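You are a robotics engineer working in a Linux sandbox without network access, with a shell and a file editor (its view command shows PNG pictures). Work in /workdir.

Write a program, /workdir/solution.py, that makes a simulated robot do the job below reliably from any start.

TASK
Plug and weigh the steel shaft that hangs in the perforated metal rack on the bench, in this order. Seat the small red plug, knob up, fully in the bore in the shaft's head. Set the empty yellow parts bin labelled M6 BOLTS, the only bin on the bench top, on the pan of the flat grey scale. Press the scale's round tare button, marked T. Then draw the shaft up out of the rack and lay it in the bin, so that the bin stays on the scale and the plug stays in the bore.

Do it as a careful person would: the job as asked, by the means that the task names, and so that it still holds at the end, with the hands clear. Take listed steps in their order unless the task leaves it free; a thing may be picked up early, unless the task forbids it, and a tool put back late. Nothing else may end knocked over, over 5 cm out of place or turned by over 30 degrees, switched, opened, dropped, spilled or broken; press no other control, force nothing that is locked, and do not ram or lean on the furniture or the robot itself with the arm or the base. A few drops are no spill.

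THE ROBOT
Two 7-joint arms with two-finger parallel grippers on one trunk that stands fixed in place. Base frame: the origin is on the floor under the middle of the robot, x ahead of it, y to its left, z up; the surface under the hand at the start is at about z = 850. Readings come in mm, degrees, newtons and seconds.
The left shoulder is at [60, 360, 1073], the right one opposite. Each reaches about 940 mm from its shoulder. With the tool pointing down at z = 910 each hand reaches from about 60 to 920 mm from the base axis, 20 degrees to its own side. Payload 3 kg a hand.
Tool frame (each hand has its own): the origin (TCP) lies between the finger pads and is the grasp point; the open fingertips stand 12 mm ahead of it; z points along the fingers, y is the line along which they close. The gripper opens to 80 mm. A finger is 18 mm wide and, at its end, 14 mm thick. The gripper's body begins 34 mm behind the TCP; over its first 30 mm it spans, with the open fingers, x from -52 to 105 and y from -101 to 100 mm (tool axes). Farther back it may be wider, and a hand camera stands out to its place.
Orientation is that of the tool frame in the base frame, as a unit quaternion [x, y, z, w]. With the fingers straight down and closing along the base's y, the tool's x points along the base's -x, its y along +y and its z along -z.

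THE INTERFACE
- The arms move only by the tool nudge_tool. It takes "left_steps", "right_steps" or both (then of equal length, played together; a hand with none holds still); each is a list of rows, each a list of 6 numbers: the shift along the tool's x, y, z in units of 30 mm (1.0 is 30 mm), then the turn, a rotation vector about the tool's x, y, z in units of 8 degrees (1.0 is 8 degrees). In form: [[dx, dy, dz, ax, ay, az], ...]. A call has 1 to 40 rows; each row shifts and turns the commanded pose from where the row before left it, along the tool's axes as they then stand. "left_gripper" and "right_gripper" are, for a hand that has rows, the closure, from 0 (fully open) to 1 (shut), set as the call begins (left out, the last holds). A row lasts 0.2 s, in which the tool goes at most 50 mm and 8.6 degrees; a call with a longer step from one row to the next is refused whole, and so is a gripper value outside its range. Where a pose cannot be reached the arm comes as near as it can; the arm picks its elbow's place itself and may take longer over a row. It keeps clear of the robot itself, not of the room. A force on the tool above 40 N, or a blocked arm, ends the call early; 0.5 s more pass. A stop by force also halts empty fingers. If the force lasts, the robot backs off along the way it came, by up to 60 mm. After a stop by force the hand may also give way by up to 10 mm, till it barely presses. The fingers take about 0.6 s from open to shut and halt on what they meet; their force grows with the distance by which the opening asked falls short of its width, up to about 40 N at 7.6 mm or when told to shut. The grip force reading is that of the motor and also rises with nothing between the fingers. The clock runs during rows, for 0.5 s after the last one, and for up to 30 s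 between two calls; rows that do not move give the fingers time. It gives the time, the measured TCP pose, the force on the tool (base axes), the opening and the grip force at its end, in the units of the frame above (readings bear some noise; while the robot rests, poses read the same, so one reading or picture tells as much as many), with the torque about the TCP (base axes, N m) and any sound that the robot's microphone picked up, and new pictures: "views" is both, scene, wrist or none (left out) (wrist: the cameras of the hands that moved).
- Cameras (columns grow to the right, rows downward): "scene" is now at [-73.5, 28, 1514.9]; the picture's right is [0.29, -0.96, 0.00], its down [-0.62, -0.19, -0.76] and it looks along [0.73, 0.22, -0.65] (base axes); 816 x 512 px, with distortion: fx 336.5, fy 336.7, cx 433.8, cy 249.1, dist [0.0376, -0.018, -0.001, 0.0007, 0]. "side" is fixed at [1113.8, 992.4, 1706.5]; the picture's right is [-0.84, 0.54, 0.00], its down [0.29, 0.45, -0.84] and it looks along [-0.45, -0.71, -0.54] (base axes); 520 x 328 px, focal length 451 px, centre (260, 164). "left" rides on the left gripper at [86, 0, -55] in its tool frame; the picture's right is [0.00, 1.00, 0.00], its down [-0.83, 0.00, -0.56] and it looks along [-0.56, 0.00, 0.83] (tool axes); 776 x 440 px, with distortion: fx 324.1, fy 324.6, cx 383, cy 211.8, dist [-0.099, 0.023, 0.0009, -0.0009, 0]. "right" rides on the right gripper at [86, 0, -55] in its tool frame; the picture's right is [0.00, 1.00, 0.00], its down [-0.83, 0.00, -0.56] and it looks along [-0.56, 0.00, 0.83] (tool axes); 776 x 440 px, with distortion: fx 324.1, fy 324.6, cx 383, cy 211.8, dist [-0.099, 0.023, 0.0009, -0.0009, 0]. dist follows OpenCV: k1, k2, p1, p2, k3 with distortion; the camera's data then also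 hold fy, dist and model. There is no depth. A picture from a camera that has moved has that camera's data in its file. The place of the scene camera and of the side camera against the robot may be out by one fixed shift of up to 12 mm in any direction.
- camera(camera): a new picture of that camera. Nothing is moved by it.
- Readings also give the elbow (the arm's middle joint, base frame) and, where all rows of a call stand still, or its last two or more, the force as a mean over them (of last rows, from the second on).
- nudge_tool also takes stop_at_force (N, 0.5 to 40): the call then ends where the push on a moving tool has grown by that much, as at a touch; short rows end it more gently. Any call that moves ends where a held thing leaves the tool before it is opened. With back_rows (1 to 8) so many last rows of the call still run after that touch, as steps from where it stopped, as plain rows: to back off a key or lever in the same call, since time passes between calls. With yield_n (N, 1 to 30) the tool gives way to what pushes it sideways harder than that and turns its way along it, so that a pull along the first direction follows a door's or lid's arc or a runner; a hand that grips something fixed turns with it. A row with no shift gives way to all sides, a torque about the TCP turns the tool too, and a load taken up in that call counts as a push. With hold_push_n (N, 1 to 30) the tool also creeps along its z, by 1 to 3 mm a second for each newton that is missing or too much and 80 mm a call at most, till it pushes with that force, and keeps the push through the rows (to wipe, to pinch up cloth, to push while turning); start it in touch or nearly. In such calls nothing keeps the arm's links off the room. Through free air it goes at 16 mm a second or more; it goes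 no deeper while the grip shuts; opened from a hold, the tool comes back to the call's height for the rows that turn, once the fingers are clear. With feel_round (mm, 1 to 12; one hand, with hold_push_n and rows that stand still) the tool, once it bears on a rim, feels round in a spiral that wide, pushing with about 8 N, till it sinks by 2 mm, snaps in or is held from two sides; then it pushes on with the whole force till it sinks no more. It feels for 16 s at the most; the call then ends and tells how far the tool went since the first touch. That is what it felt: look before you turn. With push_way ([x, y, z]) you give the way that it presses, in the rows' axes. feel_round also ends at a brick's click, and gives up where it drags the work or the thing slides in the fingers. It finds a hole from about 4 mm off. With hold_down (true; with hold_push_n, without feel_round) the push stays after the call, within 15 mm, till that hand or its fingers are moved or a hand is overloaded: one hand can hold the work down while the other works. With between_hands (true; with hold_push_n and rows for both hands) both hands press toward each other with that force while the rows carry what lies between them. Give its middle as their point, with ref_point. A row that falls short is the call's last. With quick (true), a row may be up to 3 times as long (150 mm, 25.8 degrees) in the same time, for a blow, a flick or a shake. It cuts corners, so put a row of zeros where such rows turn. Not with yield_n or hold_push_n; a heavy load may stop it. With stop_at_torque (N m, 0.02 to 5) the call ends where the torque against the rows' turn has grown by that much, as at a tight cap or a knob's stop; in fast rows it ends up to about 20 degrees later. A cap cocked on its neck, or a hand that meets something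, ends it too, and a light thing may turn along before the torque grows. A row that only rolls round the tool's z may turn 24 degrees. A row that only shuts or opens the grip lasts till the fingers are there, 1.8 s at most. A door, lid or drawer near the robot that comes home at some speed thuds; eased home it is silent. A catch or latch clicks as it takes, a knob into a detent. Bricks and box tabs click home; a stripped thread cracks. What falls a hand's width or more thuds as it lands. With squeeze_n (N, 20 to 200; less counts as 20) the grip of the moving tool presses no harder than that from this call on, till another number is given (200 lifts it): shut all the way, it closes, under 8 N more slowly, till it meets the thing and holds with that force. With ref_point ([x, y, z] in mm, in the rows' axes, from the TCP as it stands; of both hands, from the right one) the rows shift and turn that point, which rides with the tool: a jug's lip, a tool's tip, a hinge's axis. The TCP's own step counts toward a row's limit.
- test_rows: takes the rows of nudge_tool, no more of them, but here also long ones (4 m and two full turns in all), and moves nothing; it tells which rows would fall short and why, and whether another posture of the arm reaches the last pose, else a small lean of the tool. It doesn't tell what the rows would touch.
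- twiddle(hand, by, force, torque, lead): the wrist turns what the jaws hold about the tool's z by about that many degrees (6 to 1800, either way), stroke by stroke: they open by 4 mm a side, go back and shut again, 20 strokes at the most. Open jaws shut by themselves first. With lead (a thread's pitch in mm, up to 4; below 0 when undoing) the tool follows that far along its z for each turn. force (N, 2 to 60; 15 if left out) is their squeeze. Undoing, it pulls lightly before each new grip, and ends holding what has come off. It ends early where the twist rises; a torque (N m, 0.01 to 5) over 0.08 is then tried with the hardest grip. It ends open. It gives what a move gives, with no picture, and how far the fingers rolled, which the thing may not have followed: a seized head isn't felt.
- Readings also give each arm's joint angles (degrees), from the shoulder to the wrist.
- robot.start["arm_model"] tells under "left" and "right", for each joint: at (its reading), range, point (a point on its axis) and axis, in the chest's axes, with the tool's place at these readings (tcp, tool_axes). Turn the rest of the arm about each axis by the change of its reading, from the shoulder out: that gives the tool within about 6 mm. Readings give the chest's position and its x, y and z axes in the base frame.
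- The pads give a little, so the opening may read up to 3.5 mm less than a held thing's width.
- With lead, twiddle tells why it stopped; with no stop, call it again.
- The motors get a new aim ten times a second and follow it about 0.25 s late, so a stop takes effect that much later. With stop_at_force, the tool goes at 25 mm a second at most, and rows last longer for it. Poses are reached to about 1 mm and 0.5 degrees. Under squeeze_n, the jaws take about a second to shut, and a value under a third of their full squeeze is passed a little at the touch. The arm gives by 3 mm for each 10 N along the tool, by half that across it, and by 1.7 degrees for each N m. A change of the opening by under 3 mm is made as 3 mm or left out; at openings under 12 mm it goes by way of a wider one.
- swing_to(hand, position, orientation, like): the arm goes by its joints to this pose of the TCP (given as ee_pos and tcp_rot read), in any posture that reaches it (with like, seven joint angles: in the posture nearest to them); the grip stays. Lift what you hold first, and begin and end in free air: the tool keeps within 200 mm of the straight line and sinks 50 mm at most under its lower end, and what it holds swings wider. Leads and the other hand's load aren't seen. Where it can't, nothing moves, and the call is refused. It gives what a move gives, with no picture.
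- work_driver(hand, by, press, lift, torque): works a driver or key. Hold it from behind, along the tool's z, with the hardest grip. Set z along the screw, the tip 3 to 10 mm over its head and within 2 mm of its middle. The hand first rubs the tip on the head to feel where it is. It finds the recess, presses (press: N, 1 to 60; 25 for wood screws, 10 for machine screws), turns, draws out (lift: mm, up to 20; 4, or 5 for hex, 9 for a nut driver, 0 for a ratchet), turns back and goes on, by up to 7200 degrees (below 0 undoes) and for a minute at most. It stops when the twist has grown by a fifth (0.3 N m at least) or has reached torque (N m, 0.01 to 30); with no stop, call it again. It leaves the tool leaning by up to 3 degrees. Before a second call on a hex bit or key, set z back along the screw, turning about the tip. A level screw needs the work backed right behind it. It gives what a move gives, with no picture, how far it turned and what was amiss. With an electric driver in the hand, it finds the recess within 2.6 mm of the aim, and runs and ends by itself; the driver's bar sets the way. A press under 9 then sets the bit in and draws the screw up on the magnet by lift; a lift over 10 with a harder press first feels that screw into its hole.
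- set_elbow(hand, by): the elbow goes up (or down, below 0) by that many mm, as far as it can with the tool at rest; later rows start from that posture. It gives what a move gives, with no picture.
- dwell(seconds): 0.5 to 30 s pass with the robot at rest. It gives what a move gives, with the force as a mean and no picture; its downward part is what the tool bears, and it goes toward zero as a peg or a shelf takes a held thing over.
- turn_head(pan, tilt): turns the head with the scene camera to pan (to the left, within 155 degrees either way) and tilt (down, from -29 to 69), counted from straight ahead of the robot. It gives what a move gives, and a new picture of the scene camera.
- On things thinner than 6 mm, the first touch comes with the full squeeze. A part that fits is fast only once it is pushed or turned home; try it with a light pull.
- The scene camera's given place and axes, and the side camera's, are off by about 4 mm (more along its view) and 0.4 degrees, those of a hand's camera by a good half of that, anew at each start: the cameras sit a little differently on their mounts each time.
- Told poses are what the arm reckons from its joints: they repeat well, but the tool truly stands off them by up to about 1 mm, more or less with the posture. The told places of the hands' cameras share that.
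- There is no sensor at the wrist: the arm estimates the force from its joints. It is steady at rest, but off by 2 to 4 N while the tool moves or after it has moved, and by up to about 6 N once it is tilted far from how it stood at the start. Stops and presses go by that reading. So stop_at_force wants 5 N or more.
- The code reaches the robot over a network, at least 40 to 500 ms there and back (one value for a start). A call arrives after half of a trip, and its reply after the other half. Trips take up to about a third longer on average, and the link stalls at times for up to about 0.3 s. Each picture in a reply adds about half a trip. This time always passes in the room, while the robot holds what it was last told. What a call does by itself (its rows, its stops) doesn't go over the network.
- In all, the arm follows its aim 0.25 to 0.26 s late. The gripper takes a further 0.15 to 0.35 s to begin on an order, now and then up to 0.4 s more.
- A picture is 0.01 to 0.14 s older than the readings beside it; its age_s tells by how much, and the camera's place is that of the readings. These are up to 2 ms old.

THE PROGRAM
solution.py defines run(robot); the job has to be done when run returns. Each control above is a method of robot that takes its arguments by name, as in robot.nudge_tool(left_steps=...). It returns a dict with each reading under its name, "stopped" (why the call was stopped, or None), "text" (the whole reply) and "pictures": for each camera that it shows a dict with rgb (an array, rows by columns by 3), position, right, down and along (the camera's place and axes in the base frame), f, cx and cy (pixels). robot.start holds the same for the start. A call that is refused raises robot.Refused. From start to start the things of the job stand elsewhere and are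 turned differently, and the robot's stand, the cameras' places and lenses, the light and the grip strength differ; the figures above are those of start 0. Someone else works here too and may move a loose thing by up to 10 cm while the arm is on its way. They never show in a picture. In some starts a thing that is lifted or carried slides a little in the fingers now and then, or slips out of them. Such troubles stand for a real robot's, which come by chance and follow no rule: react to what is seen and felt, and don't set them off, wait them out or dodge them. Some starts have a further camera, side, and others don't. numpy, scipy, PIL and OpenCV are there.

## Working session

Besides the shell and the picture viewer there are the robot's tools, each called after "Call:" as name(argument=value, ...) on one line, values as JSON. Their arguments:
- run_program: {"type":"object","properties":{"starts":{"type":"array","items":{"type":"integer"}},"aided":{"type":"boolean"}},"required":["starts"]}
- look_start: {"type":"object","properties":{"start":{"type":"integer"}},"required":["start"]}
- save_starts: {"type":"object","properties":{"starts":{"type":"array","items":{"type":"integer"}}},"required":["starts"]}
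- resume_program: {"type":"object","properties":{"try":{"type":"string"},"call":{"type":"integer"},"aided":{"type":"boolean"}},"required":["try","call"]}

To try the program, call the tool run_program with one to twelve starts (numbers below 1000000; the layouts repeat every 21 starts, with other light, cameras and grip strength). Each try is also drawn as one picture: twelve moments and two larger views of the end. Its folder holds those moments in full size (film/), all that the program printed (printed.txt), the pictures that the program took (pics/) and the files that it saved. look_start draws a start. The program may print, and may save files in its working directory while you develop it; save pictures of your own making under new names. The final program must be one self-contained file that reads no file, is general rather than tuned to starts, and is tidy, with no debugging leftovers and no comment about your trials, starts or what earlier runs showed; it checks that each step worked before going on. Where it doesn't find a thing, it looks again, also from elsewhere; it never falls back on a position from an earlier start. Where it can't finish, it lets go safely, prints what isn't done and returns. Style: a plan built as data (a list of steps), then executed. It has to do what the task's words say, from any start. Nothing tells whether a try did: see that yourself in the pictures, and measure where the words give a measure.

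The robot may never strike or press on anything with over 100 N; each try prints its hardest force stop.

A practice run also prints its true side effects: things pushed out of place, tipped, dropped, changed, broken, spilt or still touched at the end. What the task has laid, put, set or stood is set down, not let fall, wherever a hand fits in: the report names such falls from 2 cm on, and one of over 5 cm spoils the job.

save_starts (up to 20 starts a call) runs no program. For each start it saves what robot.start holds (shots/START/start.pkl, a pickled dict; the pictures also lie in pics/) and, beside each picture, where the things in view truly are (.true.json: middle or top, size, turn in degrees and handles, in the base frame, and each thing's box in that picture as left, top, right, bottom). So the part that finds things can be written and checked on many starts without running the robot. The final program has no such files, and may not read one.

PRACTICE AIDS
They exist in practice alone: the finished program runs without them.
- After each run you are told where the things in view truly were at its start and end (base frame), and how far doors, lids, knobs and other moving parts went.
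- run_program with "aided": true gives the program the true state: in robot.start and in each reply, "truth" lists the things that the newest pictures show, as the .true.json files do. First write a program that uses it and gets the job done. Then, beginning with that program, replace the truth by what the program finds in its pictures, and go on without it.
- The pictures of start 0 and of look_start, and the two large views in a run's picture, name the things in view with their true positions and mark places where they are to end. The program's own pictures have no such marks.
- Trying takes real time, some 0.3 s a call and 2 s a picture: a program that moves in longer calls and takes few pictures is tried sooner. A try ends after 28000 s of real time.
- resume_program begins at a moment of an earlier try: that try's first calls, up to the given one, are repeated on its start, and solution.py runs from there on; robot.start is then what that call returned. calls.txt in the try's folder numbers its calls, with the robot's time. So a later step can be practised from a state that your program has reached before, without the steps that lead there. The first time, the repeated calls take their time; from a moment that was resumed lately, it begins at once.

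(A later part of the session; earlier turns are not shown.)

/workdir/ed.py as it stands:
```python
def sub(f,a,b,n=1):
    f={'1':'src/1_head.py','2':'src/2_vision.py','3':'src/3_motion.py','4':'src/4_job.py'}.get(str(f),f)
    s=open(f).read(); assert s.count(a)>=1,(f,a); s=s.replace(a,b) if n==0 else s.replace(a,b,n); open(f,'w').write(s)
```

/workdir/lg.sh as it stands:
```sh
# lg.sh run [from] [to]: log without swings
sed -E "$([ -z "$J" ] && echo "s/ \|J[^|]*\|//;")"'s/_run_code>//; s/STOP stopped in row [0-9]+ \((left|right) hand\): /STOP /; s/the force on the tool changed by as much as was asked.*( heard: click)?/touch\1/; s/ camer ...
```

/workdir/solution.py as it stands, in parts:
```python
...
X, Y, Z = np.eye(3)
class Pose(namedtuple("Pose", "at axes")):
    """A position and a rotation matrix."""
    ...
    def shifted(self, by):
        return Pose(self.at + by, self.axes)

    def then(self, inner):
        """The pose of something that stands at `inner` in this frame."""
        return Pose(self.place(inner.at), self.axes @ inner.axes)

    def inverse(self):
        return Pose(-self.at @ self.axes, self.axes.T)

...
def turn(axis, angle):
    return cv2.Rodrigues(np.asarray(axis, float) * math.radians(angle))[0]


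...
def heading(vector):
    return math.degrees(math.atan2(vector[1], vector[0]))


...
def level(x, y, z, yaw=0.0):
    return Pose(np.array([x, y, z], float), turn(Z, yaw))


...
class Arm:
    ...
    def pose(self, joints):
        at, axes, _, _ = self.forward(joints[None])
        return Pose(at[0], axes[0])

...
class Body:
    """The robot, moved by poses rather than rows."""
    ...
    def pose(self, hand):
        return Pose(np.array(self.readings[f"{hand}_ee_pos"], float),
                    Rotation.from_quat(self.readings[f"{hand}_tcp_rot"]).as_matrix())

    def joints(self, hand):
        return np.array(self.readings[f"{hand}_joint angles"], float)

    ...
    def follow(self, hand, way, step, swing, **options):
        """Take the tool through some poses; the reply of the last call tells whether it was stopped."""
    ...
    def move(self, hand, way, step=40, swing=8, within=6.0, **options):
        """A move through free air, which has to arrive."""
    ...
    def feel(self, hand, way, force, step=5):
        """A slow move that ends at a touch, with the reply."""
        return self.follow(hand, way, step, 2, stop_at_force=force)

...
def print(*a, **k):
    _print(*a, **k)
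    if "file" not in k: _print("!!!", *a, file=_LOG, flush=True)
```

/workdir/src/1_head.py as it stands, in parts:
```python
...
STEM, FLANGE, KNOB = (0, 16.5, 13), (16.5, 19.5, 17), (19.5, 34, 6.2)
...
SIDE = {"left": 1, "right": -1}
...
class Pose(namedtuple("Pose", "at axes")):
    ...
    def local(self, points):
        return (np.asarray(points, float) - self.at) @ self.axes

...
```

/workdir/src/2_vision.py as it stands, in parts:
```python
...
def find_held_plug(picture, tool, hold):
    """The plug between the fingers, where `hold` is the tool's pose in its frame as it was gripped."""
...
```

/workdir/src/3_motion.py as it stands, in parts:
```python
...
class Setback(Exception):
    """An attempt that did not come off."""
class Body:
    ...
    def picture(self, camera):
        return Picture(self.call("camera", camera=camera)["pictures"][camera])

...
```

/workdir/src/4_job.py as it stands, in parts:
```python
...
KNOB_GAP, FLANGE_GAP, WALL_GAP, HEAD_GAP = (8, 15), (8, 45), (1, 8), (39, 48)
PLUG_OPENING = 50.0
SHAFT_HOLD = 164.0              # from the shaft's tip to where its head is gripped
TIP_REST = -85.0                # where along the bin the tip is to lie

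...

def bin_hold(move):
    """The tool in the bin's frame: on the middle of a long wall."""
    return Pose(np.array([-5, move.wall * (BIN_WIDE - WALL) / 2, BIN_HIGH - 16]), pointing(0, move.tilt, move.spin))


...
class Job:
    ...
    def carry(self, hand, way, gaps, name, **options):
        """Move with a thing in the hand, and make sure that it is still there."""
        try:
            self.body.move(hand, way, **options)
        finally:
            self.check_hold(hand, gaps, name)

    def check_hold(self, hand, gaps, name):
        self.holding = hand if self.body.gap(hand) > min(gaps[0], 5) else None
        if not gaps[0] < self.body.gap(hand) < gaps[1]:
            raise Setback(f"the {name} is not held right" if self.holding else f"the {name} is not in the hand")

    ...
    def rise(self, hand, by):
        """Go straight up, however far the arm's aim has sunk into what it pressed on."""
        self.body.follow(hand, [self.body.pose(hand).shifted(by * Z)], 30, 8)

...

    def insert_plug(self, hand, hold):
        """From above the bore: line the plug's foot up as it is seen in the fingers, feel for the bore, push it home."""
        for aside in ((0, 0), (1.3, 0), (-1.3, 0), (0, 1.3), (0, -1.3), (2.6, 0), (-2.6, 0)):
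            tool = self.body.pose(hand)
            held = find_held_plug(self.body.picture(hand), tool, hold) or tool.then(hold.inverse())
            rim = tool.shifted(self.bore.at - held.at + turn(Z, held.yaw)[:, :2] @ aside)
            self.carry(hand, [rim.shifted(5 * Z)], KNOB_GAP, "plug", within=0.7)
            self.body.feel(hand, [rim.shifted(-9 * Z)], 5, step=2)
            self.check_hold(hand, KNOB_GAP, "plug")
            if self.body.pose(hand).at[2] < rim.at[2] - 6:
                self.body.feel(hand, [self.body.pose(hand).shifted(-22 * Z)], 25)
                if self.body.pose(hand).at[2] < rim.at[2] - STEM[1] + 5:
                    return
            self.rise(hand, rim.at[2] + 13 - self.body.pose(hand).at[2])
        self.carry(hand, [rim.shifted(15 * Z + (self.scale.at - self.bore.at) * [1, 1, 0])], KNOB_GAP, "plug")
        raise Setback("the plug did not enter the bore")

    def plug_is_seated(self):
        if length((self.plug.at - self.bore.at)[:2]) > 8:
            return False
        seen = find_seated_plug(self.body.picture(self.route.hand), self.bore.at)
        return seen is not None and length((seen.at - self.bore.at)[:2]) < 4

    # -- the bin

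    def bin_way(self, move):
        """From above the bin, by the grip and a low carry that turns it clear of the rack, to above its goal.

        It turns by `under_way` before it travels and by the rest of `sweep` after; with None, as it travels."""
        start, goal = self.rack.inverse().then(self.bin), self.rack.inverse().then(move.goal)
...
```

```bash
cd /workdir && sh lg.sh 015_start8 | head -120
```

```text
          TRUE plug [506.0, -214.0, 867.0] -104.0 0
          TRUE bin [609.0, 309.0, 893.0] -152.0 0
          TRUE pan [623.0, 70.0, 868.0] -90.0 None
          TRUE shaft [800.0, 282.0, 948.0] -16.0 0
  1 t=2 clear_view>move l [ 385.3  344.4 1267.2] F[ 0.7 -1.2  0.4] g80.0
  3 t=7 clear_view>move r [ 385.5  -99.1 1249.4] F[-0.1 -0.5 -1.2] g80.0
  6 t=12 survey>picture 'scene'}
        share 0.29/0.2
      find_rack -> [947. 330. 990.] yaw 1.0 (0.3s)
      find_scale -> [631.4  71.5 868. ] yaw -0.8 (0.5s)
        share 0.93/0.6
      find_bin -> [621.5 317.2 850.3] yaw 117.6 (0.1s)
  9 t=18 survey>inspect>picture 'left'}
        share 0.81/0.6
      find_bore -> [ 798.8  282.5 1038. ] yaw 0.0 (0.1s)
 11 t=21 close_up>inspect>picture 'left'}
        share 0.98/0.5
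      find_loose_plug -> [ 506.7 -213.3  850. ] yaw 0.0 (0.5s)
      choose(168) -> ('left', 21, 'hold=-180/150@[ 0.   0.  35.9] pick=-52 goal=bore put=19 lean=0 steep=0 slant=0') (0.9s)
 13 t=28 seat_plug>sight_bore>move l [ 799.3  282.7 1087.8] F[ 2.  -1.6  0.8] g80.0
 14 t=28 seat_plug>sight_bore>picture 'left'}
        share 0.88/0.6
      find_bore -> [ 799.2  282.5 1038. ] yaw 0.0 (0.0s)
 15 t=29 seat_plug>sight_bore>rise l [ 799.2  282.2 1157.4] F[ 2.7 -1.5 -1.3] g80.0
 17 t=34 seat_plug>take_plug>move l [ 506.  -214.2  919.9] F[ 1.4 -1.4 -0.4] g50.0
 18 t=34 take_plug>settle>picture 'left'}
        share 0.97/0.5
      find_loose_plug -> [ 506.1 -212.7  850. ] yaw 0.1 (1.0s)
 19 t=36 seat_plug>take_plug>move l [ 505.5 -212.8  911.1] F[ 0.4 -2.1 -0.3] g50.0
 20 t=38 seat_plug>take_plug>feel l [ 506.7 -212.7  885.4] F[ 1.7 -1.2 -1. ] g50.0
 21 t=41 seat_plug>take_plug>grip l [ 506.  -212.4  885.8] F[ 3.  -1.1 -0.3] g10.4
          TRUE plug [507.0, -213.0, 867.0] -103.0 1
 22 t=45 seat_plug>carry>move l [ 800.6  283.1 1085. ] F[ 2.  -2.2  1. ] g10.4
          TRUE plug [802.0, 284.0, 1066.0] -32.0 1
 23 t=45 seat_plug>insert_plug>picture 'left'}
          TRUE plug [802.0, 283.0, 1066.0] -32.0 1
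        share 0.91/0.4
      find_held_plug -> [ 800.7  283.8 1049.4] yaw 19.0 lean 0.6 (0.1s)
 24 t=47 insert_plug>carry>move l [ 798.8  281.1 1078.6] F[ 2.1 -1.9 -0.2] g10.4
          TRUE plug [800.0, 282.0, 1060.0] -32.0 1
 25 t=48 insert_plug>carry>move l [ 799.7  282.2 1078.7] F[ 2.1 -2.3 -0.1] g10.4
          TRUE plug [801.0, 283.0, 1060.0] -32.0 1
 26 t=50 seat_plug>insert_plug>feel l [ 799.   282.2 1073.5] F[ 1.6 -2.   1.3] g10.4 STOP touch
          TRUE plug [800.0, 283.0, 1055.0] -32.0 0
 27 t=51 seat_plug>insert_plug>rise l [ 799.   282.4 1086.1] F[ 0.8 -0.2  0.3] g10.4
          TRUE plug [800.0, 283.0, 1068.0] -32.0 0
 28 t=51 seat_plug>insert_plug>picture 'left'}
        share 0.89/0.4
      find_held_plug -> [ 799.6  283.1 1050.5] yaw 19.1 lean 0.5 (0.1s)
 29 t=52 insert_plug>carry>move l [ 800.1  281.9 1079.2] F[ 1.  -0.6  2.9] g10.4
          TRUE plug [801.0, 282.0, 1060.0] -32.0 0
 30 t=53 insert_plug>carry>move l [ 800.1  281.9 1079.3] F[ 1.  -0.5  3. ] g10.4
          TRUE plug [801.0, 282.0, 1061.0] -32.0 0
 31 t=54 insert_plug>carry>move l [ 799.3  282.8 1078.1] F[ 2.2 -0.5  2.1] g10.4
          TRUE plug [800.0, 283.0, 1060.0] -32.0 0
 32 t=56 seat_plug>insert_plug>feel l [ 800.   282.7 1073.6] F[ 1.3 -1.3  2.5] g10.4 STOP touch
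          TRUE plug [801.0, 284.0, 1055.0] -32.0 0
 33 t=57 seat_plug>insert_plug>rise l [ 799.7  282.5 1087.1] F[ 0.8 -0.8  0.9] g10.4
          TRUE plug [801.0, 283.0, 1069.0] -32.0 0
 34 t=57 seat_plug>insert_plug>picture 'left'}
          TRUE plug [801.0, 283.0, 1068.0] -32.0 0
        share 0.89/0.4
      find_held_plug -> [ 800.3  283.5 1051.4] yaw 19.1 lean 0.7 (0.1s)
 35 t=58 insert_plug>carry>move l [ 797.   281.4 1078.7] F[ 1.2 -0.8  0.9] g10.4
          TRUE plug [798.0, 282.0, 1060.0] -32.0 0
 36 t=60 seat_plug>insert_plug>feel l [ 797.   281.4 1073.9] F[ 0.9 -0.9  2.4] g10.4 STOP touch
          TRUE plug [798.0, 282.0, 1055.0] -32.0 0
 37 t=61 seat_plug>insert_plug>rise l [ 797.2  281.5 1085.7] F[ 0.7 -1.  -0.7] g10.4
          TRUE plug [798.0, 282.0, 1067.0] -32.0 0
 38 t=61 seat_plug>insert_plug>picture 'left'}
        share 0.88/0.4
      find_held_plug -> [ 797.6  282.7 1050. ] yaw 19.1 lean 0.3 (0.1s)
 39 t=62 insert_plug>carry>move l [ 798.7  282.3 1079.1] F[ 1.5 -1.2  0.3] g10.4
          TRUE plug [800.0, 283.0, 1061.0] -32.0 0
 40 t=63 insert_plug>carry>move l [ 798.5  282.6 1079.2] F[ 1.  -0.9 -1. ] g10.4
 41 t=64 insert_plug>carry>move l [ 798.5  282.4 1078.3] F[ 1.3 -0.8 -0.9] g10.4
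          TRUE plug [800.0, 283.0, 1060.0] -32.0 0
 42 t=66 seat_plug>insert_plug>feel l [ 798.2  282.4 1073.5] F[ 1.1 -1.4  0.8] g10.4 STOP touch
          TRUE plug [799.0, 283.0, 1055.0] -32.0 0
 43 t=67 seat_plug>insert_plug>rise l [ 797.9  282.6 1086.8] F[ 1.2 -1.9 -0.2] g10.4
          TRUE plug [799.0, 283.0, 1068.0] -32.0 0
 44 t=67 seat_plug>insert_plug>picture 'left'}
        share 0.88/0.4
      find_held_plug -> [ 798.8  283.5 1051.2] yaw 19.1 lean 0.6 (0.1s)
 45 t=68 insert_plug>carry>move l [ 798.8  280.  1078.3] F[ 1.2 -2.1  0.7] g10.4
          TRUE plug [800.0, 281.0, 1060.0] -32.0 0
 46 t=70 seat_plug>insert_plug>feel l [ 798.9  280.6 1073.3] F[ 1.8 -2.1  2.1] g10.4 STOP touch
          TRUE plug [800.0, 281.0, 1055.0] -32.0 0
 47 t=71 seat_plug>insert_plug>rise l [ 799.1  280.6 1086.2] F[ 1.6 -0.9  0.2] g10.4
          TRUE plug [800.0, 281.0, 1067.0] -32.0 0
 48 t=71 seat_plug>insert_plug>picture 'left'}
        share 0.89/0.4
      find_held_plug -> [ 799.5  281.6 1050.5] yaw 19.1 lean 0.5 (0.1s)
 49 t=72 insert_plug>carry>move l [ 800.6  282.5 1079. ] F[ 0.2 -2.3  1.1] g10.4
          TRUE plug [802.0, 283.0, 1060.0] -32.0 0
 50 t=74 insert_plug>carry>move l [ 801.6  281.5 1079. ] F[-0.5 -2.   1.2] g10.4
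          TRUE plug [803.0, 282.0, 1060.0] -32.0 1
 51 t=75 insert_plug>carry>move l [ 801.6  282.5 1079.1] F[-0.8 -2.   0.8] g10.4
          TRUE plug [803.0, 283.0, 1060.0] -32.0 0
 52 t=76 seat_plug>insert_plug>feel l [ 801.8  282.5 1073.6] F[-0.3 -2.4  2.5] g10.4 STOP touch
          TRUE plug [803.0, 283.0, 1055.0] -32.0 0
 53 t=77 seat_plug>insert_plug>rise l [ 801.3  282.4 1086.8] F[2.4 0.7 0. ] g10.4
          TRUE plug [802.0, 283.0, 1068.0] -32.0 0
 54 t=77 seat_plug>insert_plug>picture 'left'}
        share 0.92/0.4
      find_held_plug -> [ 801.9  283.7 1051.1] yaw 19.1 lean 1.1 (0.1s)
 55 t=79 insert_plug>carry>move l [ 795.9  280.8 1079.2] F[ 2.2 -1.3  1.1] g10.4
          TRUE plug [797.0, 281.0, 1061.0] -32.0 0
 56 t=80 insert_plug>carry>move l [ 796.3  280.4 1077.6] F[ 1.7 -0.5  0.9] g10.4
          TRUE plug [798.0, 281.0, 1059.0] -32.0 0
 57 t=81 insert_plug>carry>move l [ 796.4  280.4 1079.2] F[ 2.3 -0.3  0.7] g10.4
          TRUE plug [798.0, 281.0, 1061.0] -32.0 0
 58 t=83 seat_plug>insert_plug>feel l [ 796.   280.1 1073.6] F[ 0.3 -0.8  1.4] g10.4 STOP touch
          TRUE plug [797.0, 281.0, 1055.0] -32.0 0
 59 t=84 seat_plug>insert_plug>rise l [ 796.2  280.2 1086.6] F[ 0.9  0.  -0.4] g10.4
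          TRUE plug [798.0, 281.0, 1068.0] -32.0 0
 60 t=86 insert_plug>carry>move l [ 628.3   69.2 1087.9] F[ 2.2  0.6 -0.2] g10.4
          TRUE plug [630.0, 70.0, 1069.0] -32.0 0
!!! seat the plug in the shaft's bore: the plug did not enter the bore
 61 t=94 make_safe>feel l [630.1  68.6 903.8] F[ 1.5 -2.1  2.7] g10.4 STOP touch
```

```bash
cd /workdir && cat > exp1.py <<'E'
import numpy as np
from scipy.spatial.transform import Rotation as R
np.set_printoptions(precision=1, suppress=True, linewidth=200)
H='left'
def show(tag,r):
    t=[(np.round(t.get('centre'),1).tolist(),t.get('tilt')) for t in r.get('truth') or [] if 'plug' in t['name'] or 'shaft' in t['name']]
    print(tag, r.get('clock'), r[H+'_ee_pos'], r[H+'_force'], r[H+'_finger_gap'], t, (r.get('stopped') or '')[:100])
def run(robot):
    r=robot.start; show('start',r)
    A=R.from_quat(r[H+'_tcp_rot']).as_matrix()
    home=np.array(r[H+'_ee_pos'])
    def go(d,n=1,**k):
        nonlocal r
        r=robot.nudge_tool(**{H+'_steps':[list(A.T@np.array(d,float)/30/n)+[0,0,0]]*n+[[0]*6]},**k); return r
    for off,rad,push in (((1.5,0),3,20),((0,1.5),3,20),((-2,-1),4,20),((0,-2.5),4,12)):
        go(home+[*off,0]-np.array(r[H+'_ee_pos'])); show('off',r)
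        go([0,0,-9],4,stop_at_force=5); show('touch',r)
        r=robot.nudge_tool(**{H+'_steps':[[0]*6]*5},hold_push_n=push,feel_round=rad,push_way=list(A.T@[0,0,-1.]),views='wrist'); show('felt',r)
        print('   ',[l for l in r['text'].split('\n') if 'fe' in l.lower() and 'left_' not in l][:3])
        go([0,0,home[2]+3-r[H+'_ee_pos'][2]],3); show('up',r)
E
cp exp1.py solution.py; sed -n 20,30p runs/015_start8/calls.txt | cut -c1-150
```

```text
20 38.4 s nudge_tool
21 40.8 s nudge_tool
22 45.2 s nudge_tool
23 45.4 s camera
24 46.6 s nudge_tool
25 47.6 s nudge_tool
26 49.6 s nudge_tool
27 50.6 s nudge_tool
28 50.7 s camera
29 52.0 s nudge_tool
30 53.0 s nudge_tool
```

Call:
resume_program(try="015_start8", call=25, aided=true)

```text
start 8: the program crashed; ended at 48 s after 0 calls; force stops 0; side effects: bore plug is still touched; picture: runs/016_start8/film.png
truly, at the start (base frame, mm): red bore plug middle [506.0, -214.0, 867.0], turned -104.0 degrees; shaft bore at A4 top [800.0, 282.0, 999.0], turned -90.0 degrees; yellow parts bin middle [609.0, 309.0, 893.0], turned -152.0 degrees; kitchen scale pan top [623.0, 70.0, 868.0], turned -90.0 degrees; kitchen scale tare button middle [519.0, 15.0, 869.0], slid to -0.0 (shut 0.0, open 2.0); steel shaft middle [800.0, 282.0, 948.0], turned -16.0 degrees; kitchen scale middle [605.0, 70.0, 859.0], turned -90.0 degrees
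truly, at the end (base frame, mm): red bore plug middle [801.0, 283.0, 1060.0], turned -32.0 degrees; shaft bore at A4 top [800.0, 282.0, 999.0], turned -90.0 degrees; yellow parts bin middle [609.0, 309.0, 893.0], turned -152.0 degrees; kitchen scale pan top [623.0, 70.0, 868.0], turned -90.0 degrees; kitchen scale tare button middle [519.0, 15.0, 869.0], slid to -0.0 (shut 0.0, open 2.0); steel shaft middle [800.0, 282.0, 948.0], turned -16.0 degrees; kitchen scale middle [605.0, 70.0, 859.0], turned -90.0 degrees; clamp wedge bolt middle [970.0, 640.0, 1138.0], slid to 0.0 (shut 0.0, open 72.0); wire brush middle [1160.0, 350.0, 870.0], turned -87.0 degrees; inspection stamp middle [1055.0, -5.0, 887.0], turned -90.0 degrees
truly, parts that move: kitchen scale tare button slides from 0 (shut) to 2 (open) mm: -0 at the start, -0 to -0 on the way, -0 at the end; clamp wedge bolt slides from 0 (shut) to 72 (open) mm: 0 at the start, 0 to 0 on the way, 0 at the end; right bench drawer slides from 0 (shut) to 340 (open) mm: 0 at the start, 0 to 0 on the way, 0 at the end
Traceback (most recent call last):
  File "solution.py", line 9, in run
    r=robot.start; show('start',r)
                   ~~~~^^^^^^^^^^^
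  File "solution.py", line 6, in show
    t=[(np.round(t.get('centre'),1).tolist(),t.get('tilt')) for t in r.get('truth') or [] if 'plug' in t['name'] or 'shaft' in t['name']]
        ~~~~~~~~^^^^^^^^^^^^^^^^^^^
TypeError: unsupported operand type(s) for *: 'NoneType' and 'float'
```

```bash
cd /workdir && sed -i "s/np.round(t.get('centre'),1).tolist()/t.get('centre')/; s/if 'plug' in t\['name'\] or 'shaft' in t\['name'\]/if 'plug' in t['name'] or 'steel shaft' in t['name']/" exp1.py && cp exp1.py solution.py
```

```text
(no output)
```

Call:
resume_program(try="015_start8", call=25, aided=true)

```text
start 8: the program ran to its end; ended at 127 s after 16 calls; force stops 0; side effects: bore plug is still touched; picture: runs/017_start8/film.png
truly, at the start (base frame, mm): red bore plug middle [506.0, -214.0, 867.0], turned -104.0 degrees; shaft bore at A4 top [800.0, 282.0, 999.0], turned -90.0 degrees; yellow parts bin middle [609.0, 309.0, 893.0], turned -152.0 degrees; kitchen scale pan top [623.0, 70.0, 868.0], turned -90.0 degrees; kitchen scale tare button middle [519.0, 15.0, 869.0], slid to -0.0 (shut 0.0, open 2.0); steel shaft middle [800.0, 282.0, 948.0], turned -16.0 degrees; kitchen scale middle [605.0, 70.0, 859.0], turned -90.0 degrees
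truly, at the end (base frame, mm): red bore plug middle [801.0, 285.0, 1064.0], turned -27.0 degrees; shaft bore at A4 top [801.0, 282.0, 999.0], turned -85.0 degrees; yellow parts bin middle [609.0, 309.0, 893.0], turned -152.0 degrees; kitchen scale pan top [623.0, 70.0, 868.0], turned -90.0 degrees; kitchen scale tare button middle [519.0, 15.0, 869.0], slid to -0.0 (shut 0.0, open 2.0); steel shaft middle [801.0, 282.0, 948.0], turned -11.0 degrees; kitchen scale middle [605.0, 70.0, 859.0], turned -90.0 degrees; wire brush middle [1160.0, 350.0, 870.0], turned -87.0 degrees; inspection stamp middle [1055.0, -5.0, 887.0], turned -90.0 degrees
truly, parts that move: kitchen scale tare button slides from 0 (shut) to 2 (open) mm: -0 at the start, -0 to -0 on the way, -0 at the end
start 47.6 [799.6, 282.0, 1078.5] [2.1, -2.3, -0.1] 10.4 [([801.0, 283.0, 1060.0], 1), ([800.0, 282.0, 948.0], 0)] 
off 48.6 [800.7, 282.1, 1078.6] [1.6, -2.4, 0.1] 10.4 [([802.0, 283.0, 1060.0], 1), ([800.0, 282.0, 948.0], 0)] 
touch 50.2 [801.1, 281.6, 1073.7] [2.2, -1.5, 0.8] 10.4 [([802.0, 282.0, 1055.0], 0), ([800.0, 282.0, 948.0], 0)] stopped in row 5 (left hand): the force on the tool changed by as much as was asked; the commanded p
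felt 67.4 [801.3, 284.4, 1072.6] [1.1, -2.2, 9.2] 10.8 [([803.0, 285.0, 1055.0], 4), ([801.0, 283.0, 948.0], 1)] 
    []
up 69.0 [801.5, 284.5, 1075.8] [2.1, -2.6, 0.1] 10.8 [([803.0, 285.0, 1058.0], 3), ([800.0, 282.0, 948.0], 0)] 
off 70.0 [799.4, 283.1, 1078.9] [2.7, -3.0, 0.8] 10.8 [([801.0, 284.0, 1061.0], 3), ([800.0, 282.0, 948.0], 0)] 
touch 71.5 [799.5, 283.1, 1073.5] [1.7, -2.7, 2.0] 10.8 [([801.0, 284.0, 1055.0], 3), ([800.0, 282.0, 948.0], 0)] stopped in row 4 (left hand): the force on the tool changed by as much as was asked; the commanded p
felt 88.7 [799.1, 285.4, 1072.7] [0.6, -2.5, 8.3] 10.8 [([801.0, 286.0, 1055.0], 3), ([800.0, 283.0, 948.0], 1)] 
    []
up 90.2 [799.2, 286.6, 1075.8] [-0.6, -1.3, -0.6] 10.8 [([801.0, 288.0, 1058.0], 3), ([800.0, 281.0, 948.0], 0)] 
off 91.3 [797.7, 280.6, 1078.5] [0.9, -0.8, 0.8] 10.8 [([799.0, 282.0, 1061.0], 3), ([800.0, 282.0, 948.0], 0)] 
touch 92.9 [797.5, 280.6, 1069.2] [2.5, -1.1, 0.9] 10.8 [([799.0, 282.0, 1051.0], 3), ([800.0, 282.0, 948.0], 0)] 
felt 110.8 [798.3, 282.7, 1056.4] [1.8, -0.7, 6.8] 10.8 [([800.0, 283.0, 1039.0], 1), ([800.0, 283.0, 948.0], 1)] 
    []
up 112.2 [798.1, 282.7, 1077.5] [1.0, -1.4, -0.4] 10.8 [([800.0, 283.0, 1060.0], 0), ([801.0, 282.0, 948.0], 0)] 
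off 113.3 [799.7, 279.8, 1077.2] [1.9, 0.1, 0.7] 10.8 [([801.0, 280.0, 1060.0], 0), ([801.0, 282.0, 948.0], 0)] 
touch 115.0 [799.6, 279.9, 1072.5] [2.5, -1.1, 0.1] 10.8 [([801.0, 281.0, 1055.0], 0), ([801.0, 282.0, 948.0], 0)] stopped in row 5 (left hand): the force on the tool changed by as much as was asked; the commanded p
felt 125.5 [799.7, 283.9, 1056.7] [1.1, -1.4, 3.4] 10.8 [([801.0, 284.0, 1039.0], 1), ([801.0, 283.0, 948.0], 1)] stopped in row 5 (left hand): it sank and bears again, or is held from two sides; the commanded pose
    []
up 127.0 [799.7, 284.3, 1081.4] [0.8, -1.8, -1.0] 10.8 [([801.0, 285.0, 1064.0], 1), ([801.0, 282.0, 948.0], 0)]
```

```bash
cd /workdir && cat > exp_base.py <<'E'

np.set_printoptions(precision=1, suppress=True, linewidth=200)
def mkbody(robot):
    b=Body.__new__(Body); b.robot=robot; b.readings=dict(robot.start); b.shunned=[]; return b
def tr(b,name):
    for t in b.readings.get('truth') or []:
        if name in t['name']: return np.array(t.get('centre',t.get('top'))), t.get('tilt')
    return np.zeros(3),None
def show(b,H,tag):
    r=b.readings; p,pt=tr(b,'red bore plug'); s,st=tr(b,'steel shaft')
    print(tag, f"t{r['clock']:.0f}", b.pose(H).at, np.array(r[H+'_force']), 'plug-shaft', (p-s).astype(int), pt, 'shaft', s[:2].astype(int), st, (r.get('stopped') or '')[29:60])
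E
cat > exp1.py <<'E'
def run(robot):
    H='left'; b=mkbody(robot)
    tool=b.pose(H)
    yaw=heading(tool.axes[:,2])
    hold=level(*(tool.at-35.9*Z),yaw).inverse().then(tool)
    bore0=np.array([798.5,281.3,1038.0])
    TH=12
    for off in ((0,0),(2,0),(-2,0),(0,2),(0,-2),(1.5,1.5),(-1.5,-1.5),(3,0)):
        bore=level(*bore0,yaw).then(level(*off,0))
        def plug(aside,up,tilt):
            return bore.then(Pose(np.array([0,aside,up]),turn(X,tilt))).then(hold)
        # tilt>0 about x: low edge at -y
        b.move(H,[plug(4,8,TH)],step=10,swing=4,within=1.5)
        b.feel(H,[plug(4,-6,TH)],5,step=2); show(b,H,f'{off} touch')
        z=b.pose(H).at[2]-plug(4,0,TH).at[2]
        down=(b.pose(H).axes.T@-Z).tolist()
        b.follow(H,[plug(-1.5,z,TH)],1,2,hold_push_n=6,push_way=down); show(b,H,'   slid')
        z=b.pose(H).at[2]-plug(4,0,TH).at[2]
        b.follow(H,[plug(-1.0,z,TH/2),plug(0,z,0)],1,1.2,hold_push_n=6,push_way=down); show(b,H,'   straight')
        b.follow(H,[b.pose(H).shifted((1085-b.pose(H).at[2])*Z)],5,2)
E
cat src/[1-3]*.py exp_base.py exp1.py > solution.py
```

```text
(no output)
```

Call:
resume_program(try="015_start8", call=25, aided=true)

```text
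start 8: the program ran to its end; ended at 133 s after 41 calls; force stops 0; side effects: bore plug is still touched; picture: runs/018_start8/film.png
truly, at the start (base frame, mm): red bore plug middle [506.0, -214.0, 867.0], turned -104.0 degrees; shaft bore at A4 top [800.0, 282.0, 999.0], turned -90.0 degrees; yellow parts bin middle [609.0, 309.0, 893.0], turned -152.0 degrees; kitchen scale pan top [623.0, 70.0, 868.0], turned -90.0 degrees; kitchen scale tare button middle [519.0, 15.0, 869.0], slid to -0.0 (shut 0.0, open 2.0); steel shaft middle [800.0, 282.0, 948.0], turned -16.0 degrees; kitchen scale middle [605.0, 70.0, 859.0], turned -90.0 degrees
truly, at the end (base frame, mm): red bore plug middle [802.0, 281.0, 1067.0], turned -31.0 degrees; shaft bore at A4 top [801.0, 282.0, 999.0], turned -88.0 degrees; yellow parts bin middle [609.0, 309.0, 893.0], turned -152.0 degrees; kitchen scale pan top [623.0, 70.0, 868.0], turned -90.0 degrees; kitchen scale tare button middle [519.0, 15.0, 869.0], slid to -0.0 (shut 0.0, open 2.0); steel shaft middle [800.0, 282.0, 948.0], turned -14.0 degrees; kitchen scale middle [605.0, 70.0, 859.0], turned -90.0 degrees; wire brush middle [1160.0, 350.0, 870.0], turned -87.0 degrees; inspection stamp middle [1055.0, -5.0, 887.0], turned -90.0 degrees
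truly, parts that move: kitchen scale tare button slides from 0 (shut) to 2 (open) mm: -0 at the start, -0 to -0 on the way, -0 at the end
1066.5] [2.8 1.  0.7] plug-shaft [  1  -3 100] 12 shaft [800 281] 1 
   straight t57 [ 798.8  280.3 1057.8] [ 1.1 -0.8  5.7] plug-shaft [ 0  0 91] 0 shaft [800 281] 0 
(2, 0) touch t63 [ 801.5  278.5 1073.2] [ 0.8 -0.6  1.6] plug-shaft [  1   1 107] 12 shaft [800 282] 0  the force on the tool changed 
   slid t65 [ 803.3  273.5 1066.4] [-0.3 -0.3  1.7] plug-shaft [  2  -3 100] 12 shaft [801 281] 1 
   straight t68 [ 801.5  280.4 1058.2] [ 0.5 -1.7  5.3] plug-shaft [ 2  0 92] 0 shaft [801 281] 1 
(-2, 0) touch t74 [ 797.9  277.6 1073.4] [ 0.  -0.9  1.6] plug-shaft [ -2   0 107] 12 shaft [800 282] 0  the force on the tool changed 
   slid t76 [ 799.   272.8 1068.1] [-0.6 -1.9  1.2] plug-shaft [  0  -4 102] 12 shaft [799 281] 1 
   straight t79 [ 797.8  279.7 1058.1] [ 0.9 -0.9  4.9] plug-shaft [-1 -1 92] 0 shaft [800 281] 1 
(0, 2) touch t84 [ 799.   279.8 1073. ] [ 0.4 -0.3  2.3] plug-shaft [ -1   2 107] 12 shaft [800 282] 0  the force on the tool changed 
   slid t86 [ 801.   275.1 1072.3] [0.2 0.5 4.6] plug-shaft [  1  -1 106] 12 shaft [800 280] 1 
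   straight t90 [ 797.6  283.3 1073.8] [1.5 0.  6.8] plug-shaft [ -1   2 107] 0 shaft [800 282] 0 
(0, -2) touch t94 [ 800.4  276.8 1072.1] [ 2.1 -0.8  2.3] plug-shaft [  0  -1 106] 12 shaft [800 282] 0  the force on the tool changed 
   slid t96 [ 801.4  272.2 1066.9] [1.9 3.1 3.8] plug-shaft [  1  -3 101] 12 shaft [800 280] 1 
   straight t100 [ 799.8  278.2 1058.6] [3.6 0.5 1.9] plug-shaft [ 1 -1 92] 1 shaft [800 280] 1 
(1.5, 1.5) touch t105 [ 800.8  280.  1073.2] [ 0.9 -2.1  0.7] plug-shaft [  1   2 107] 12 shaft [800 282] 0  the force on the tool changed 
   slid t107 [ 802.   274.6 1071.7] [0.4 0.7 5.7] plug-shaft [  1  -2 106] 12 shaft [801 281] 1 
   straight t110 [ 800.5  282.7 1058. ] [ 1.1 -1.8  4.3] plug-shaft [ 1  1 91] 0 shaft [801 282] 1 
(-1.5, -1.5) touch t116 [ 798.8  276.2 1072.9] [ 1.8 -0.3  1.8] plug-shaft [ -1  -2 107] 12 shaft [800 282] 0  the force on the tool changed 
   slid t118 [ 800.5  272.2 1066.7] [0.9 2.6 1.7] plug-shaft [  0  -3 101] 12 shaft [800 280] 1 
   straight t121 [ 797.9  278.2 1058.1] [1.1 2.4 4.8] plug-shaft [ 0 -1 92] 1 shaft [799 280] 1 
(3, 0) touch t126 [ 802.7  278.5 1073.7] [ 0.  -1.2  4. ] plug-shaft [  2   1 108] 12 shaft [800 282] 0  the force on the tool changed 
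   slid t128 [ 804.3  273.8 1071.5] [2.2 0.6 2.1] plug-shaft [  3  -3 105] 12 shaft [801 281] 1 
   straight t131 [ 801.4  281.1 1059.5] [ 2.7 -1.6  0.7] plug-shaft [ 1  0 93] 1 shaft [801 282] 1
```

```bash
cd /workdir && python3 - <<'E'
from ed import sub
s=open('src/4_job.py').read()
a=s.index('    def insert_plug'); b=s.index('    def plug_is_seated')
s=s[:a]+'''    def insert_plug(self, hand, hold):
        """Dip an edge of the cocked plug into the bore, slide it to the wall, straighten the plug and push it home."""
        body, side = self.body, SIDE[hand]
        for error in ((0, 0), (0, 2 * side), (2.5, 0), (-2.5, 0), (0, -2 * side)):
            tool = body.pose(hand)
            held = find_held_plug(body.picture(hand), tool, hold) or tool.then(hold.inverse())
            bore, grasp = level(*self.bore.at, held.yaw).then(level(*error, 0)), held.inverse().then(tool)

            def offered(slide, height, share):
                return bore.then(cocked_plug(side, slide, height, share)).then(grasp)

            def pressing(*way):
                body.follow(hand, way, 1, 1.2, hold_push_n=6, push_way=(-Z @ body.pose(hand).axes).tolist())
                self.check_hold(hand, KNOB_GAP, "plug")
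                return bore.local(body.pose(hand).then(grasp.inverse()).at)[2]

            self.carry(hand, [offered(-4, 9, 1)], KNOB_GAP, "plug", step=10, swing=4, within=1.5)
            body.feel(hand, [offered(-4, -6, 1)], 5, step=2)
            height = bore.local(body.pose(hand).then(grasp.inverse()).at)[2]
            height = pressing(offered(2.5, height, 1))
            if pressing(offered(1.5, height, 0.5), offered(0.5, height, 0)) < -6:
                body.feel(hand, [body.pose(hand).shifted(-18 * Z)], 20)
                if bore.local(body.pose(hand).then(grasp.inverse()).at)[2] < 4 - STEM[1]:
                    return
            self.rise(hand, offered(0, 13, 0).at[2] - body.pose(hand).at[2])
        self.carry(hand, [offered(0, 15, 0).shifted((self.scale.at - self.bore.at) * [1, 1, 0])], KNOB_GAP, "plug")
        raise Setback("the plug did not enter the bore")

'''+s[b:]
open('src/4_job.py','w').write(s)
sub(4,'''def bin_hold(move):''','''def cocked_plug(side, slide, height, share):
    """The plug in the bore's frame, leaning to one side and slid toward it."""
    return Pose(np.array([0, side * slide, height]), turn(X, -side * share * COCKED))


def bin_hold(move):''')
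sub(4,'''PLUG_OPENING = 50.0
''','''PLUG_OPENING = 50.0
COCKED = 12.0                   # how far the plug leans while its edge finds the bore
''')
E
sh lg.sh 015_start5 | grep -n -A45 "choose.*azimuth" | tail -62 | cut -c1-150
```

```text
99-      text_width -> 28.5 (0.0s)
100:      choose(114) -> ('left', 7, 'azimuth=48 spin=180 early=0') (1.1s)
101- 75 t=137 view_bin>inspect>picture 'left'}
102-        share 0.92/0.6
103-      find_bin -> [ 434.  -129.   868.4] yaw 90.0 (0.1s)
104- 77 t=140 lay_shaft>picture 'left'}
105-        share 0.98/0.6
106-      find_seated_plug -> [ 601.5   82.6 1021.5] yaw 0.1 (0.1s)
107- 78 t=141 lay_shaft>move l [ 579.8   58.7 1039. ] F[-1.1  0.8 -1.4] g80.0
108- 79 t=143 lay_shaft>feel l [ 599.7   80.6 1022.2] F[-1.3  1.9 -2.4] g80.0
109- 80 t=146 lay_shaft>grip l [ 599.7   80.8 1022.2] F[-1.8  2.7 -1.6] g43.5
110-          TRUE plug [600.0, 81.0, 1039.0] -58.0 0
111-          TRUE shaft [600.0, 81.0, 948.0] -16.0 0
112- 81 t=147 lay_shaft>carry>move l [ 599.6   80.  1169.7] F[ -2.1  -0.5 -11.1] g43.5
113-          TRUE plug [600.0, 81.0, 1187.0] -58.0 1
114-          TRUE shaft [600.0, 81.0, 1095.0] -16.0 0
115- 82 t=151 lay_shaft>carry>move l [ 422.8 -204.7 1064.7] F[-1.4  3.6 -9.5] g43.5
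116-          TRUE plug [423.0, -204.0, 1082.0] -58.0 0
117-          TRUE shaft [424.0, -204.0, 990.0] -16.0 0
118- 83 t=152 lay_shaft>carry>move l [ 422.8 -204.6 1064.6] F[-1.2  2.6 -9.5] g43.5
119- 84 t=152 lay_shaft>carry>move l [ 422.8 -204.6 1064.6] F[-1.2  2.6 -9.5] g43.5
120- 85 t=153 lay_shaft>carry>move l [ 422.8 -204.6 1064.6] F[-1.2  2.7 -9.7] g43.5
121-!!! lay the shaft in the bin: the left hand fell short of its aim
122- 86 t=156 make_safe>feel l [ 423.  -204.4 1040.1] F[ -2.    0.5 -10.6] g43.5
123-          TRUE plug [424.0, -204.0, 1057.0] -58.0 0
124-          TRUE shaft [424.0, -204.0, 966.0] -16.0 0
125- 87 t=157 make_safe>feel l [ 422.9 -204.4 1040.2] F[ -2.    0.5 -10.8] g43.5
126-          TRUE plug [423.0, -204.0, 1058.0] -58.0 0
127-          TRUE shaft [424.0, -203.0, 966.0] -16.0 0
128- 88 t=159 make_safe>release>grip l [ 422.9 -204.4 1040.1] F[-0.4  1.6 -2.5] g68.5
129-          TRUE plug [424.0, -203.0, 1053.0] -58.0 0
130-          TRUE bin [435.0, -133.0, 911.0] -180.0 0
131-          TRUE shaft [424.0, -203.0, 961.0] -16.0 0
132- 89 t=160 make_safe>rise l [ 423.3 -204.1 1098.4] F[-2.4  3.7 -1.5] g68.5
133:      choose(114) -> ('left', 9, 'azimuth=33 spin=180 early=0') (1.0s)
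134- 91 t=164 view_bin>inspect>picture 'left'}
135-        share 0.82/0.6
136-      find_bin -> [ 434.4 -129.4  868.3] yaw 90.0 (0.1s)
137- 93 t=167 lay_shaft>picture 'left'}
138-      find_seated_plug -> None (0.1s)
139-!!! lay the shaft in the bin: the plugged shaft is not in the rack
140:      choose(114) -> ('left', 9, 'azimuth=18 spin=180 early=0') (1.0s)
141- 95 t=170 view_bin>inspect>picture 'left'}
142-        share 0.62/0.6
143-      find_bin -> [ 435.1 -132.2  868.7] yaw 90.1 (0.1s)
144- 97 t=172 lay_shaft>picture 'left'}
145-      find_seated_plug -> None (0.1s)
146-!!! lay the shaft in the bin: the plugged shaft is not in the rack
147:      choose(114) -> ('left', 8, 'azimuth=3 spin=180 early=0') (1.1s)
148- 99 t=175 view_bin>inspect>picture 'left'}
149-        share 0.59/0.6
150-      find_bin -> None (0.1s)
151-104 t=184 search>views>picture 'scene'}
152-        share 0.68/0.6
153-      find_bin -> [ 438.8 -130.6  868. ] yaw 89.9 (0.1s)
154-108 t=192 view_bin>inspect>picture 'left'}
155-        share 0.82/0.6
156-      find_bin -> [ 434.4 -129.3  868.1] yaw 90.1 (0.1s)
157-111 t=197 lay_shaft>picture 'left'}
158-      find_seated_plug -> None (0.1s)
159-!!! lay the shaft in the bin: the plugged shaft is not in the rack
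160-!!! Not done: lay the shaft in the bin; draw the hands clear
```

```bash
cd /workdir && cat > exp1.py <<'E'
def run(robot):
    H='left'; b=mkbody(robot)
    print(b.pose(H).at, b.joints(H), b.readings['left_elbow'], b.readings['right_elbow'], b.joints('right'))
    A=b.pose(H).axes
    for d in (10,18,30,60):
        r=robot.test_rows(left_steps=[[*(-Z@A*d/30),0,0,0]])
        print(d, r['text'][:700])
    print({k:v for k,v in r.items() if k!='text'})
    b.follow(H,[b.pose(H).shifted(-18*Z)],5,2)
    print(b.readings['text'][:900])
E
cat src/[1-3]*.py exp_base.py exp1.py > solution.py
```

```text
(no output)
```

Call:
resume_program(try="015_start5", call=82, aided=true)

```text
start 5: the program ran to its end; ended at 153 s after 5 calls; force stops 0; side effects: bench shaft is still touched; picture: runs/019_start5/film.png
truly, at the start (base frame, mm): red bore plug middle [418.0, -255.0, 867.0], turned -40.0 degrees; shaft bore at A4 top [600.0, 82.0, 999.0], turned -90.0 degrees; yellow parts bin middle [418.0, 252.0, 893.0], turned -150.0 degrees; kitchen scale pan top [423.0, -130.0, 868.0], turned -90.0 degrees; kitchen scale tare button middle [319.0, -185.0, 869.0], slid to -0.0 (shut 0.0, open 2.0); steel shaft middle [600.0, 82.0, 948.0], turned -16.0 degrees; clamp wedge bolt middle [770.0, 440.0, 1138.0], slid to 0.0 (shut 0.0, open 72.0); red sealing clamp middle [841.0, 550.0, 1232.0], turned to 100.0 degrees (shut 0.0, open 100.0); kitchen scale middle [405.0, -130.0, 859.0], turned -90.0 degrees
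truly, at the end (base frame, mm): red bore plug middle [424.0, -204.0, 1064.0], turned -58.0 degrees; shaft bore at A4 top [424.0, -204.0, 1024.0], turned -90.0 degrees; yellow parts bin middle [435.0, -132.0, 911.0], turned -180.0 degrees; kitchen scale pan top [423.0, -130.0, 868.0], turned -90.0 degrees; kitchen scale tare button middle [319.0, -185.0, 869.0], slid to -0.0 (shut 0.0, open 2.0); steel shaft middle [424.0, -203.0, 973.0], turned -16.0 degrees; kitchen scale middle [405.0, -130.0, 859.0], turned -90.0 degrees; right bench drawer middle [432.0, -380.0, 740.0], slid to 0.0 (shut 0.0, open 340.0)
truly, parts that move: kitchen scale tare button slides from 0 (shut) to 2 (open) mm: -0 at the start, -0 to 1.6 on the way, -0 at the end; clamp wedge bolt slides from 0 (shut) to 72 (open) mm: 0 at the start, 0 to 0 on the way, 0 at the end; red sealing clamp turns from 0 (shut) to 100 (open) degrees: 100 at the start, 100 to 100 on the way, 100 at the end; laser marker door turns from 0 (shut) to 115 (open) degrees: 0 at the start, 0 to 0 on the way, 0 at the end; leak tester start button slides from 0 (shut) to 4 (open) mm: -0 at the start, -0 to -0 on the way, -0 at the end; leak tester power switch turns from 0 (shut) to 90 (open) degrees: 0 at the start, 0 to 0 on the way, 0 at the end; right bench drawer slides from 0 (shut) to 340 (open) mm: 0 at the start, 0 to 0 on the way, 0 at the end; left bench drawer slides from 0 (shut) to 340 (open) mm: 0 at the start, 0 to 0 on the way, 0 at the end
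xes)
60 left hand would fall short: row 1 (row 1: the arm would meet the other arm; short by 40.0 mm and 0.0 degrees; no clear posture reaches the last pose from here; it does with the tool turned by [-11.0, 3.0, -9.0] degrees about the base axes)
{'stopped': None, 'left hand would fall short': 'row 1 (row 1: the arm would meet the other arm; short by 40.0 mm and 0.0 degrees; no clear posture reaches the last pose from here; it does with the tool turned by [-11.0, 3.0, -9.0] degrees about the base axes)', 'truth': [{'name': 'red bore plug', 'centre': [423.0, -204.0, 1082.0], 'size': [34.0, 34.0, 34.0], 'yaw': -58.0, 'tilt': 0, 'foot_top_z': [1065.0, 1099.0]}, {'name': 'shaft bore at A4', 'top': [424.0, -204.0, 1041.0], 'size': [28.0, 28.0], 'yaw': -90.0}, {'name': 'yellow parts bin', 'centre': [435.0, -132.0, 911.0], 'size': [150.0, 243.0, 87.0], 'yaw': -180.0, 'tilt': 0, 'foot_top_z': [868.0, 955.0]}, {'name': 'kitchen scale pan', 'top': [423.0, -130.0, 868.0], 'size': [146.0, 140.0], 'yaw': -90.0}, {'name': 'kitchen scale tare button', 'centre': [319.0, -185.0, 869.0], 'handles': [[319.0, -185.0, 871.0]], 'moves': 'slides', 'axis': [0.0, 0.0, -1.0], 'now': -0.0, 'shut_open': [0.0, 2.0]}, {'name': 'steel shaft', 'centre': [424.0, -204.0, 990.0], 'size': [47.0, 47.0, 180.0], 'yaw': -16.0, 'tilt': 0, 'foot_top_z': [900.0, 1080.0]}, {'name': 'kitchen scale', 'centre': [405.0, -130.0, 859.0], 'size': [170.0, 220.0, 18.0], 'yaw': -90.0, 'tilt': 0, 'foot_top_z': [850.0, 868.0]}, {'name': 'right bench drawer', 'centre': [432.0, -380.0, 740.0], 'handles': [[254.0, -380.0, 750.0]], 'moves': 'slides', 'axis': [-1.0, 0.0, 0.0], 'now': 0.0, 'shut_open': [0.0, 340.0]}], 'pictures': {}}
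clock: 153.4
left_ee_pos: [423.4, -204.2, 1047.0]
left_tcp_rot: [0.792, 0.349, 0.458, -0.202]
left_force: [-1.5, 2.6, -11.0]
left_moment: [0.0, -0.27, -0.17]
left_finger_gap: 43.5
left_grasp_force: 21.0
left_joint angles: [46.9, 50.0, 43.4, 66.7, -76.6, 117.8, -50.3]
left_elbow: [210.0, 116.1, 1229.9]
right_ee_pos: [96.3, -775.7, 1249.9]
right_tcp_rot: [0.674, 0.738, 0.001, -0.002]
right_force: [-0.5, -1.0, -1.1]
right_moment: [-0.06, -0.24, -0.17]
right_finger_gap: 35.8
right_grasp_force: 0.1
right_joint angles: [-87.0, -24.9, 1.6, 117.8, 0.6, 87.3, -0.9]
right_elbow: [59.0, -301.9, 1393.9]
left joints allow a turn about the tool's z of: [150.0, -30.0]
chest position: [0.0, -0.0, 1073.2]
chest axes: [[1.0, 0.0, -0.0001], [0.0, 1.0, 0.0], [0.0001, 0.0, 1.0]]
head pan, tilt: [5.8, 50.4]
```

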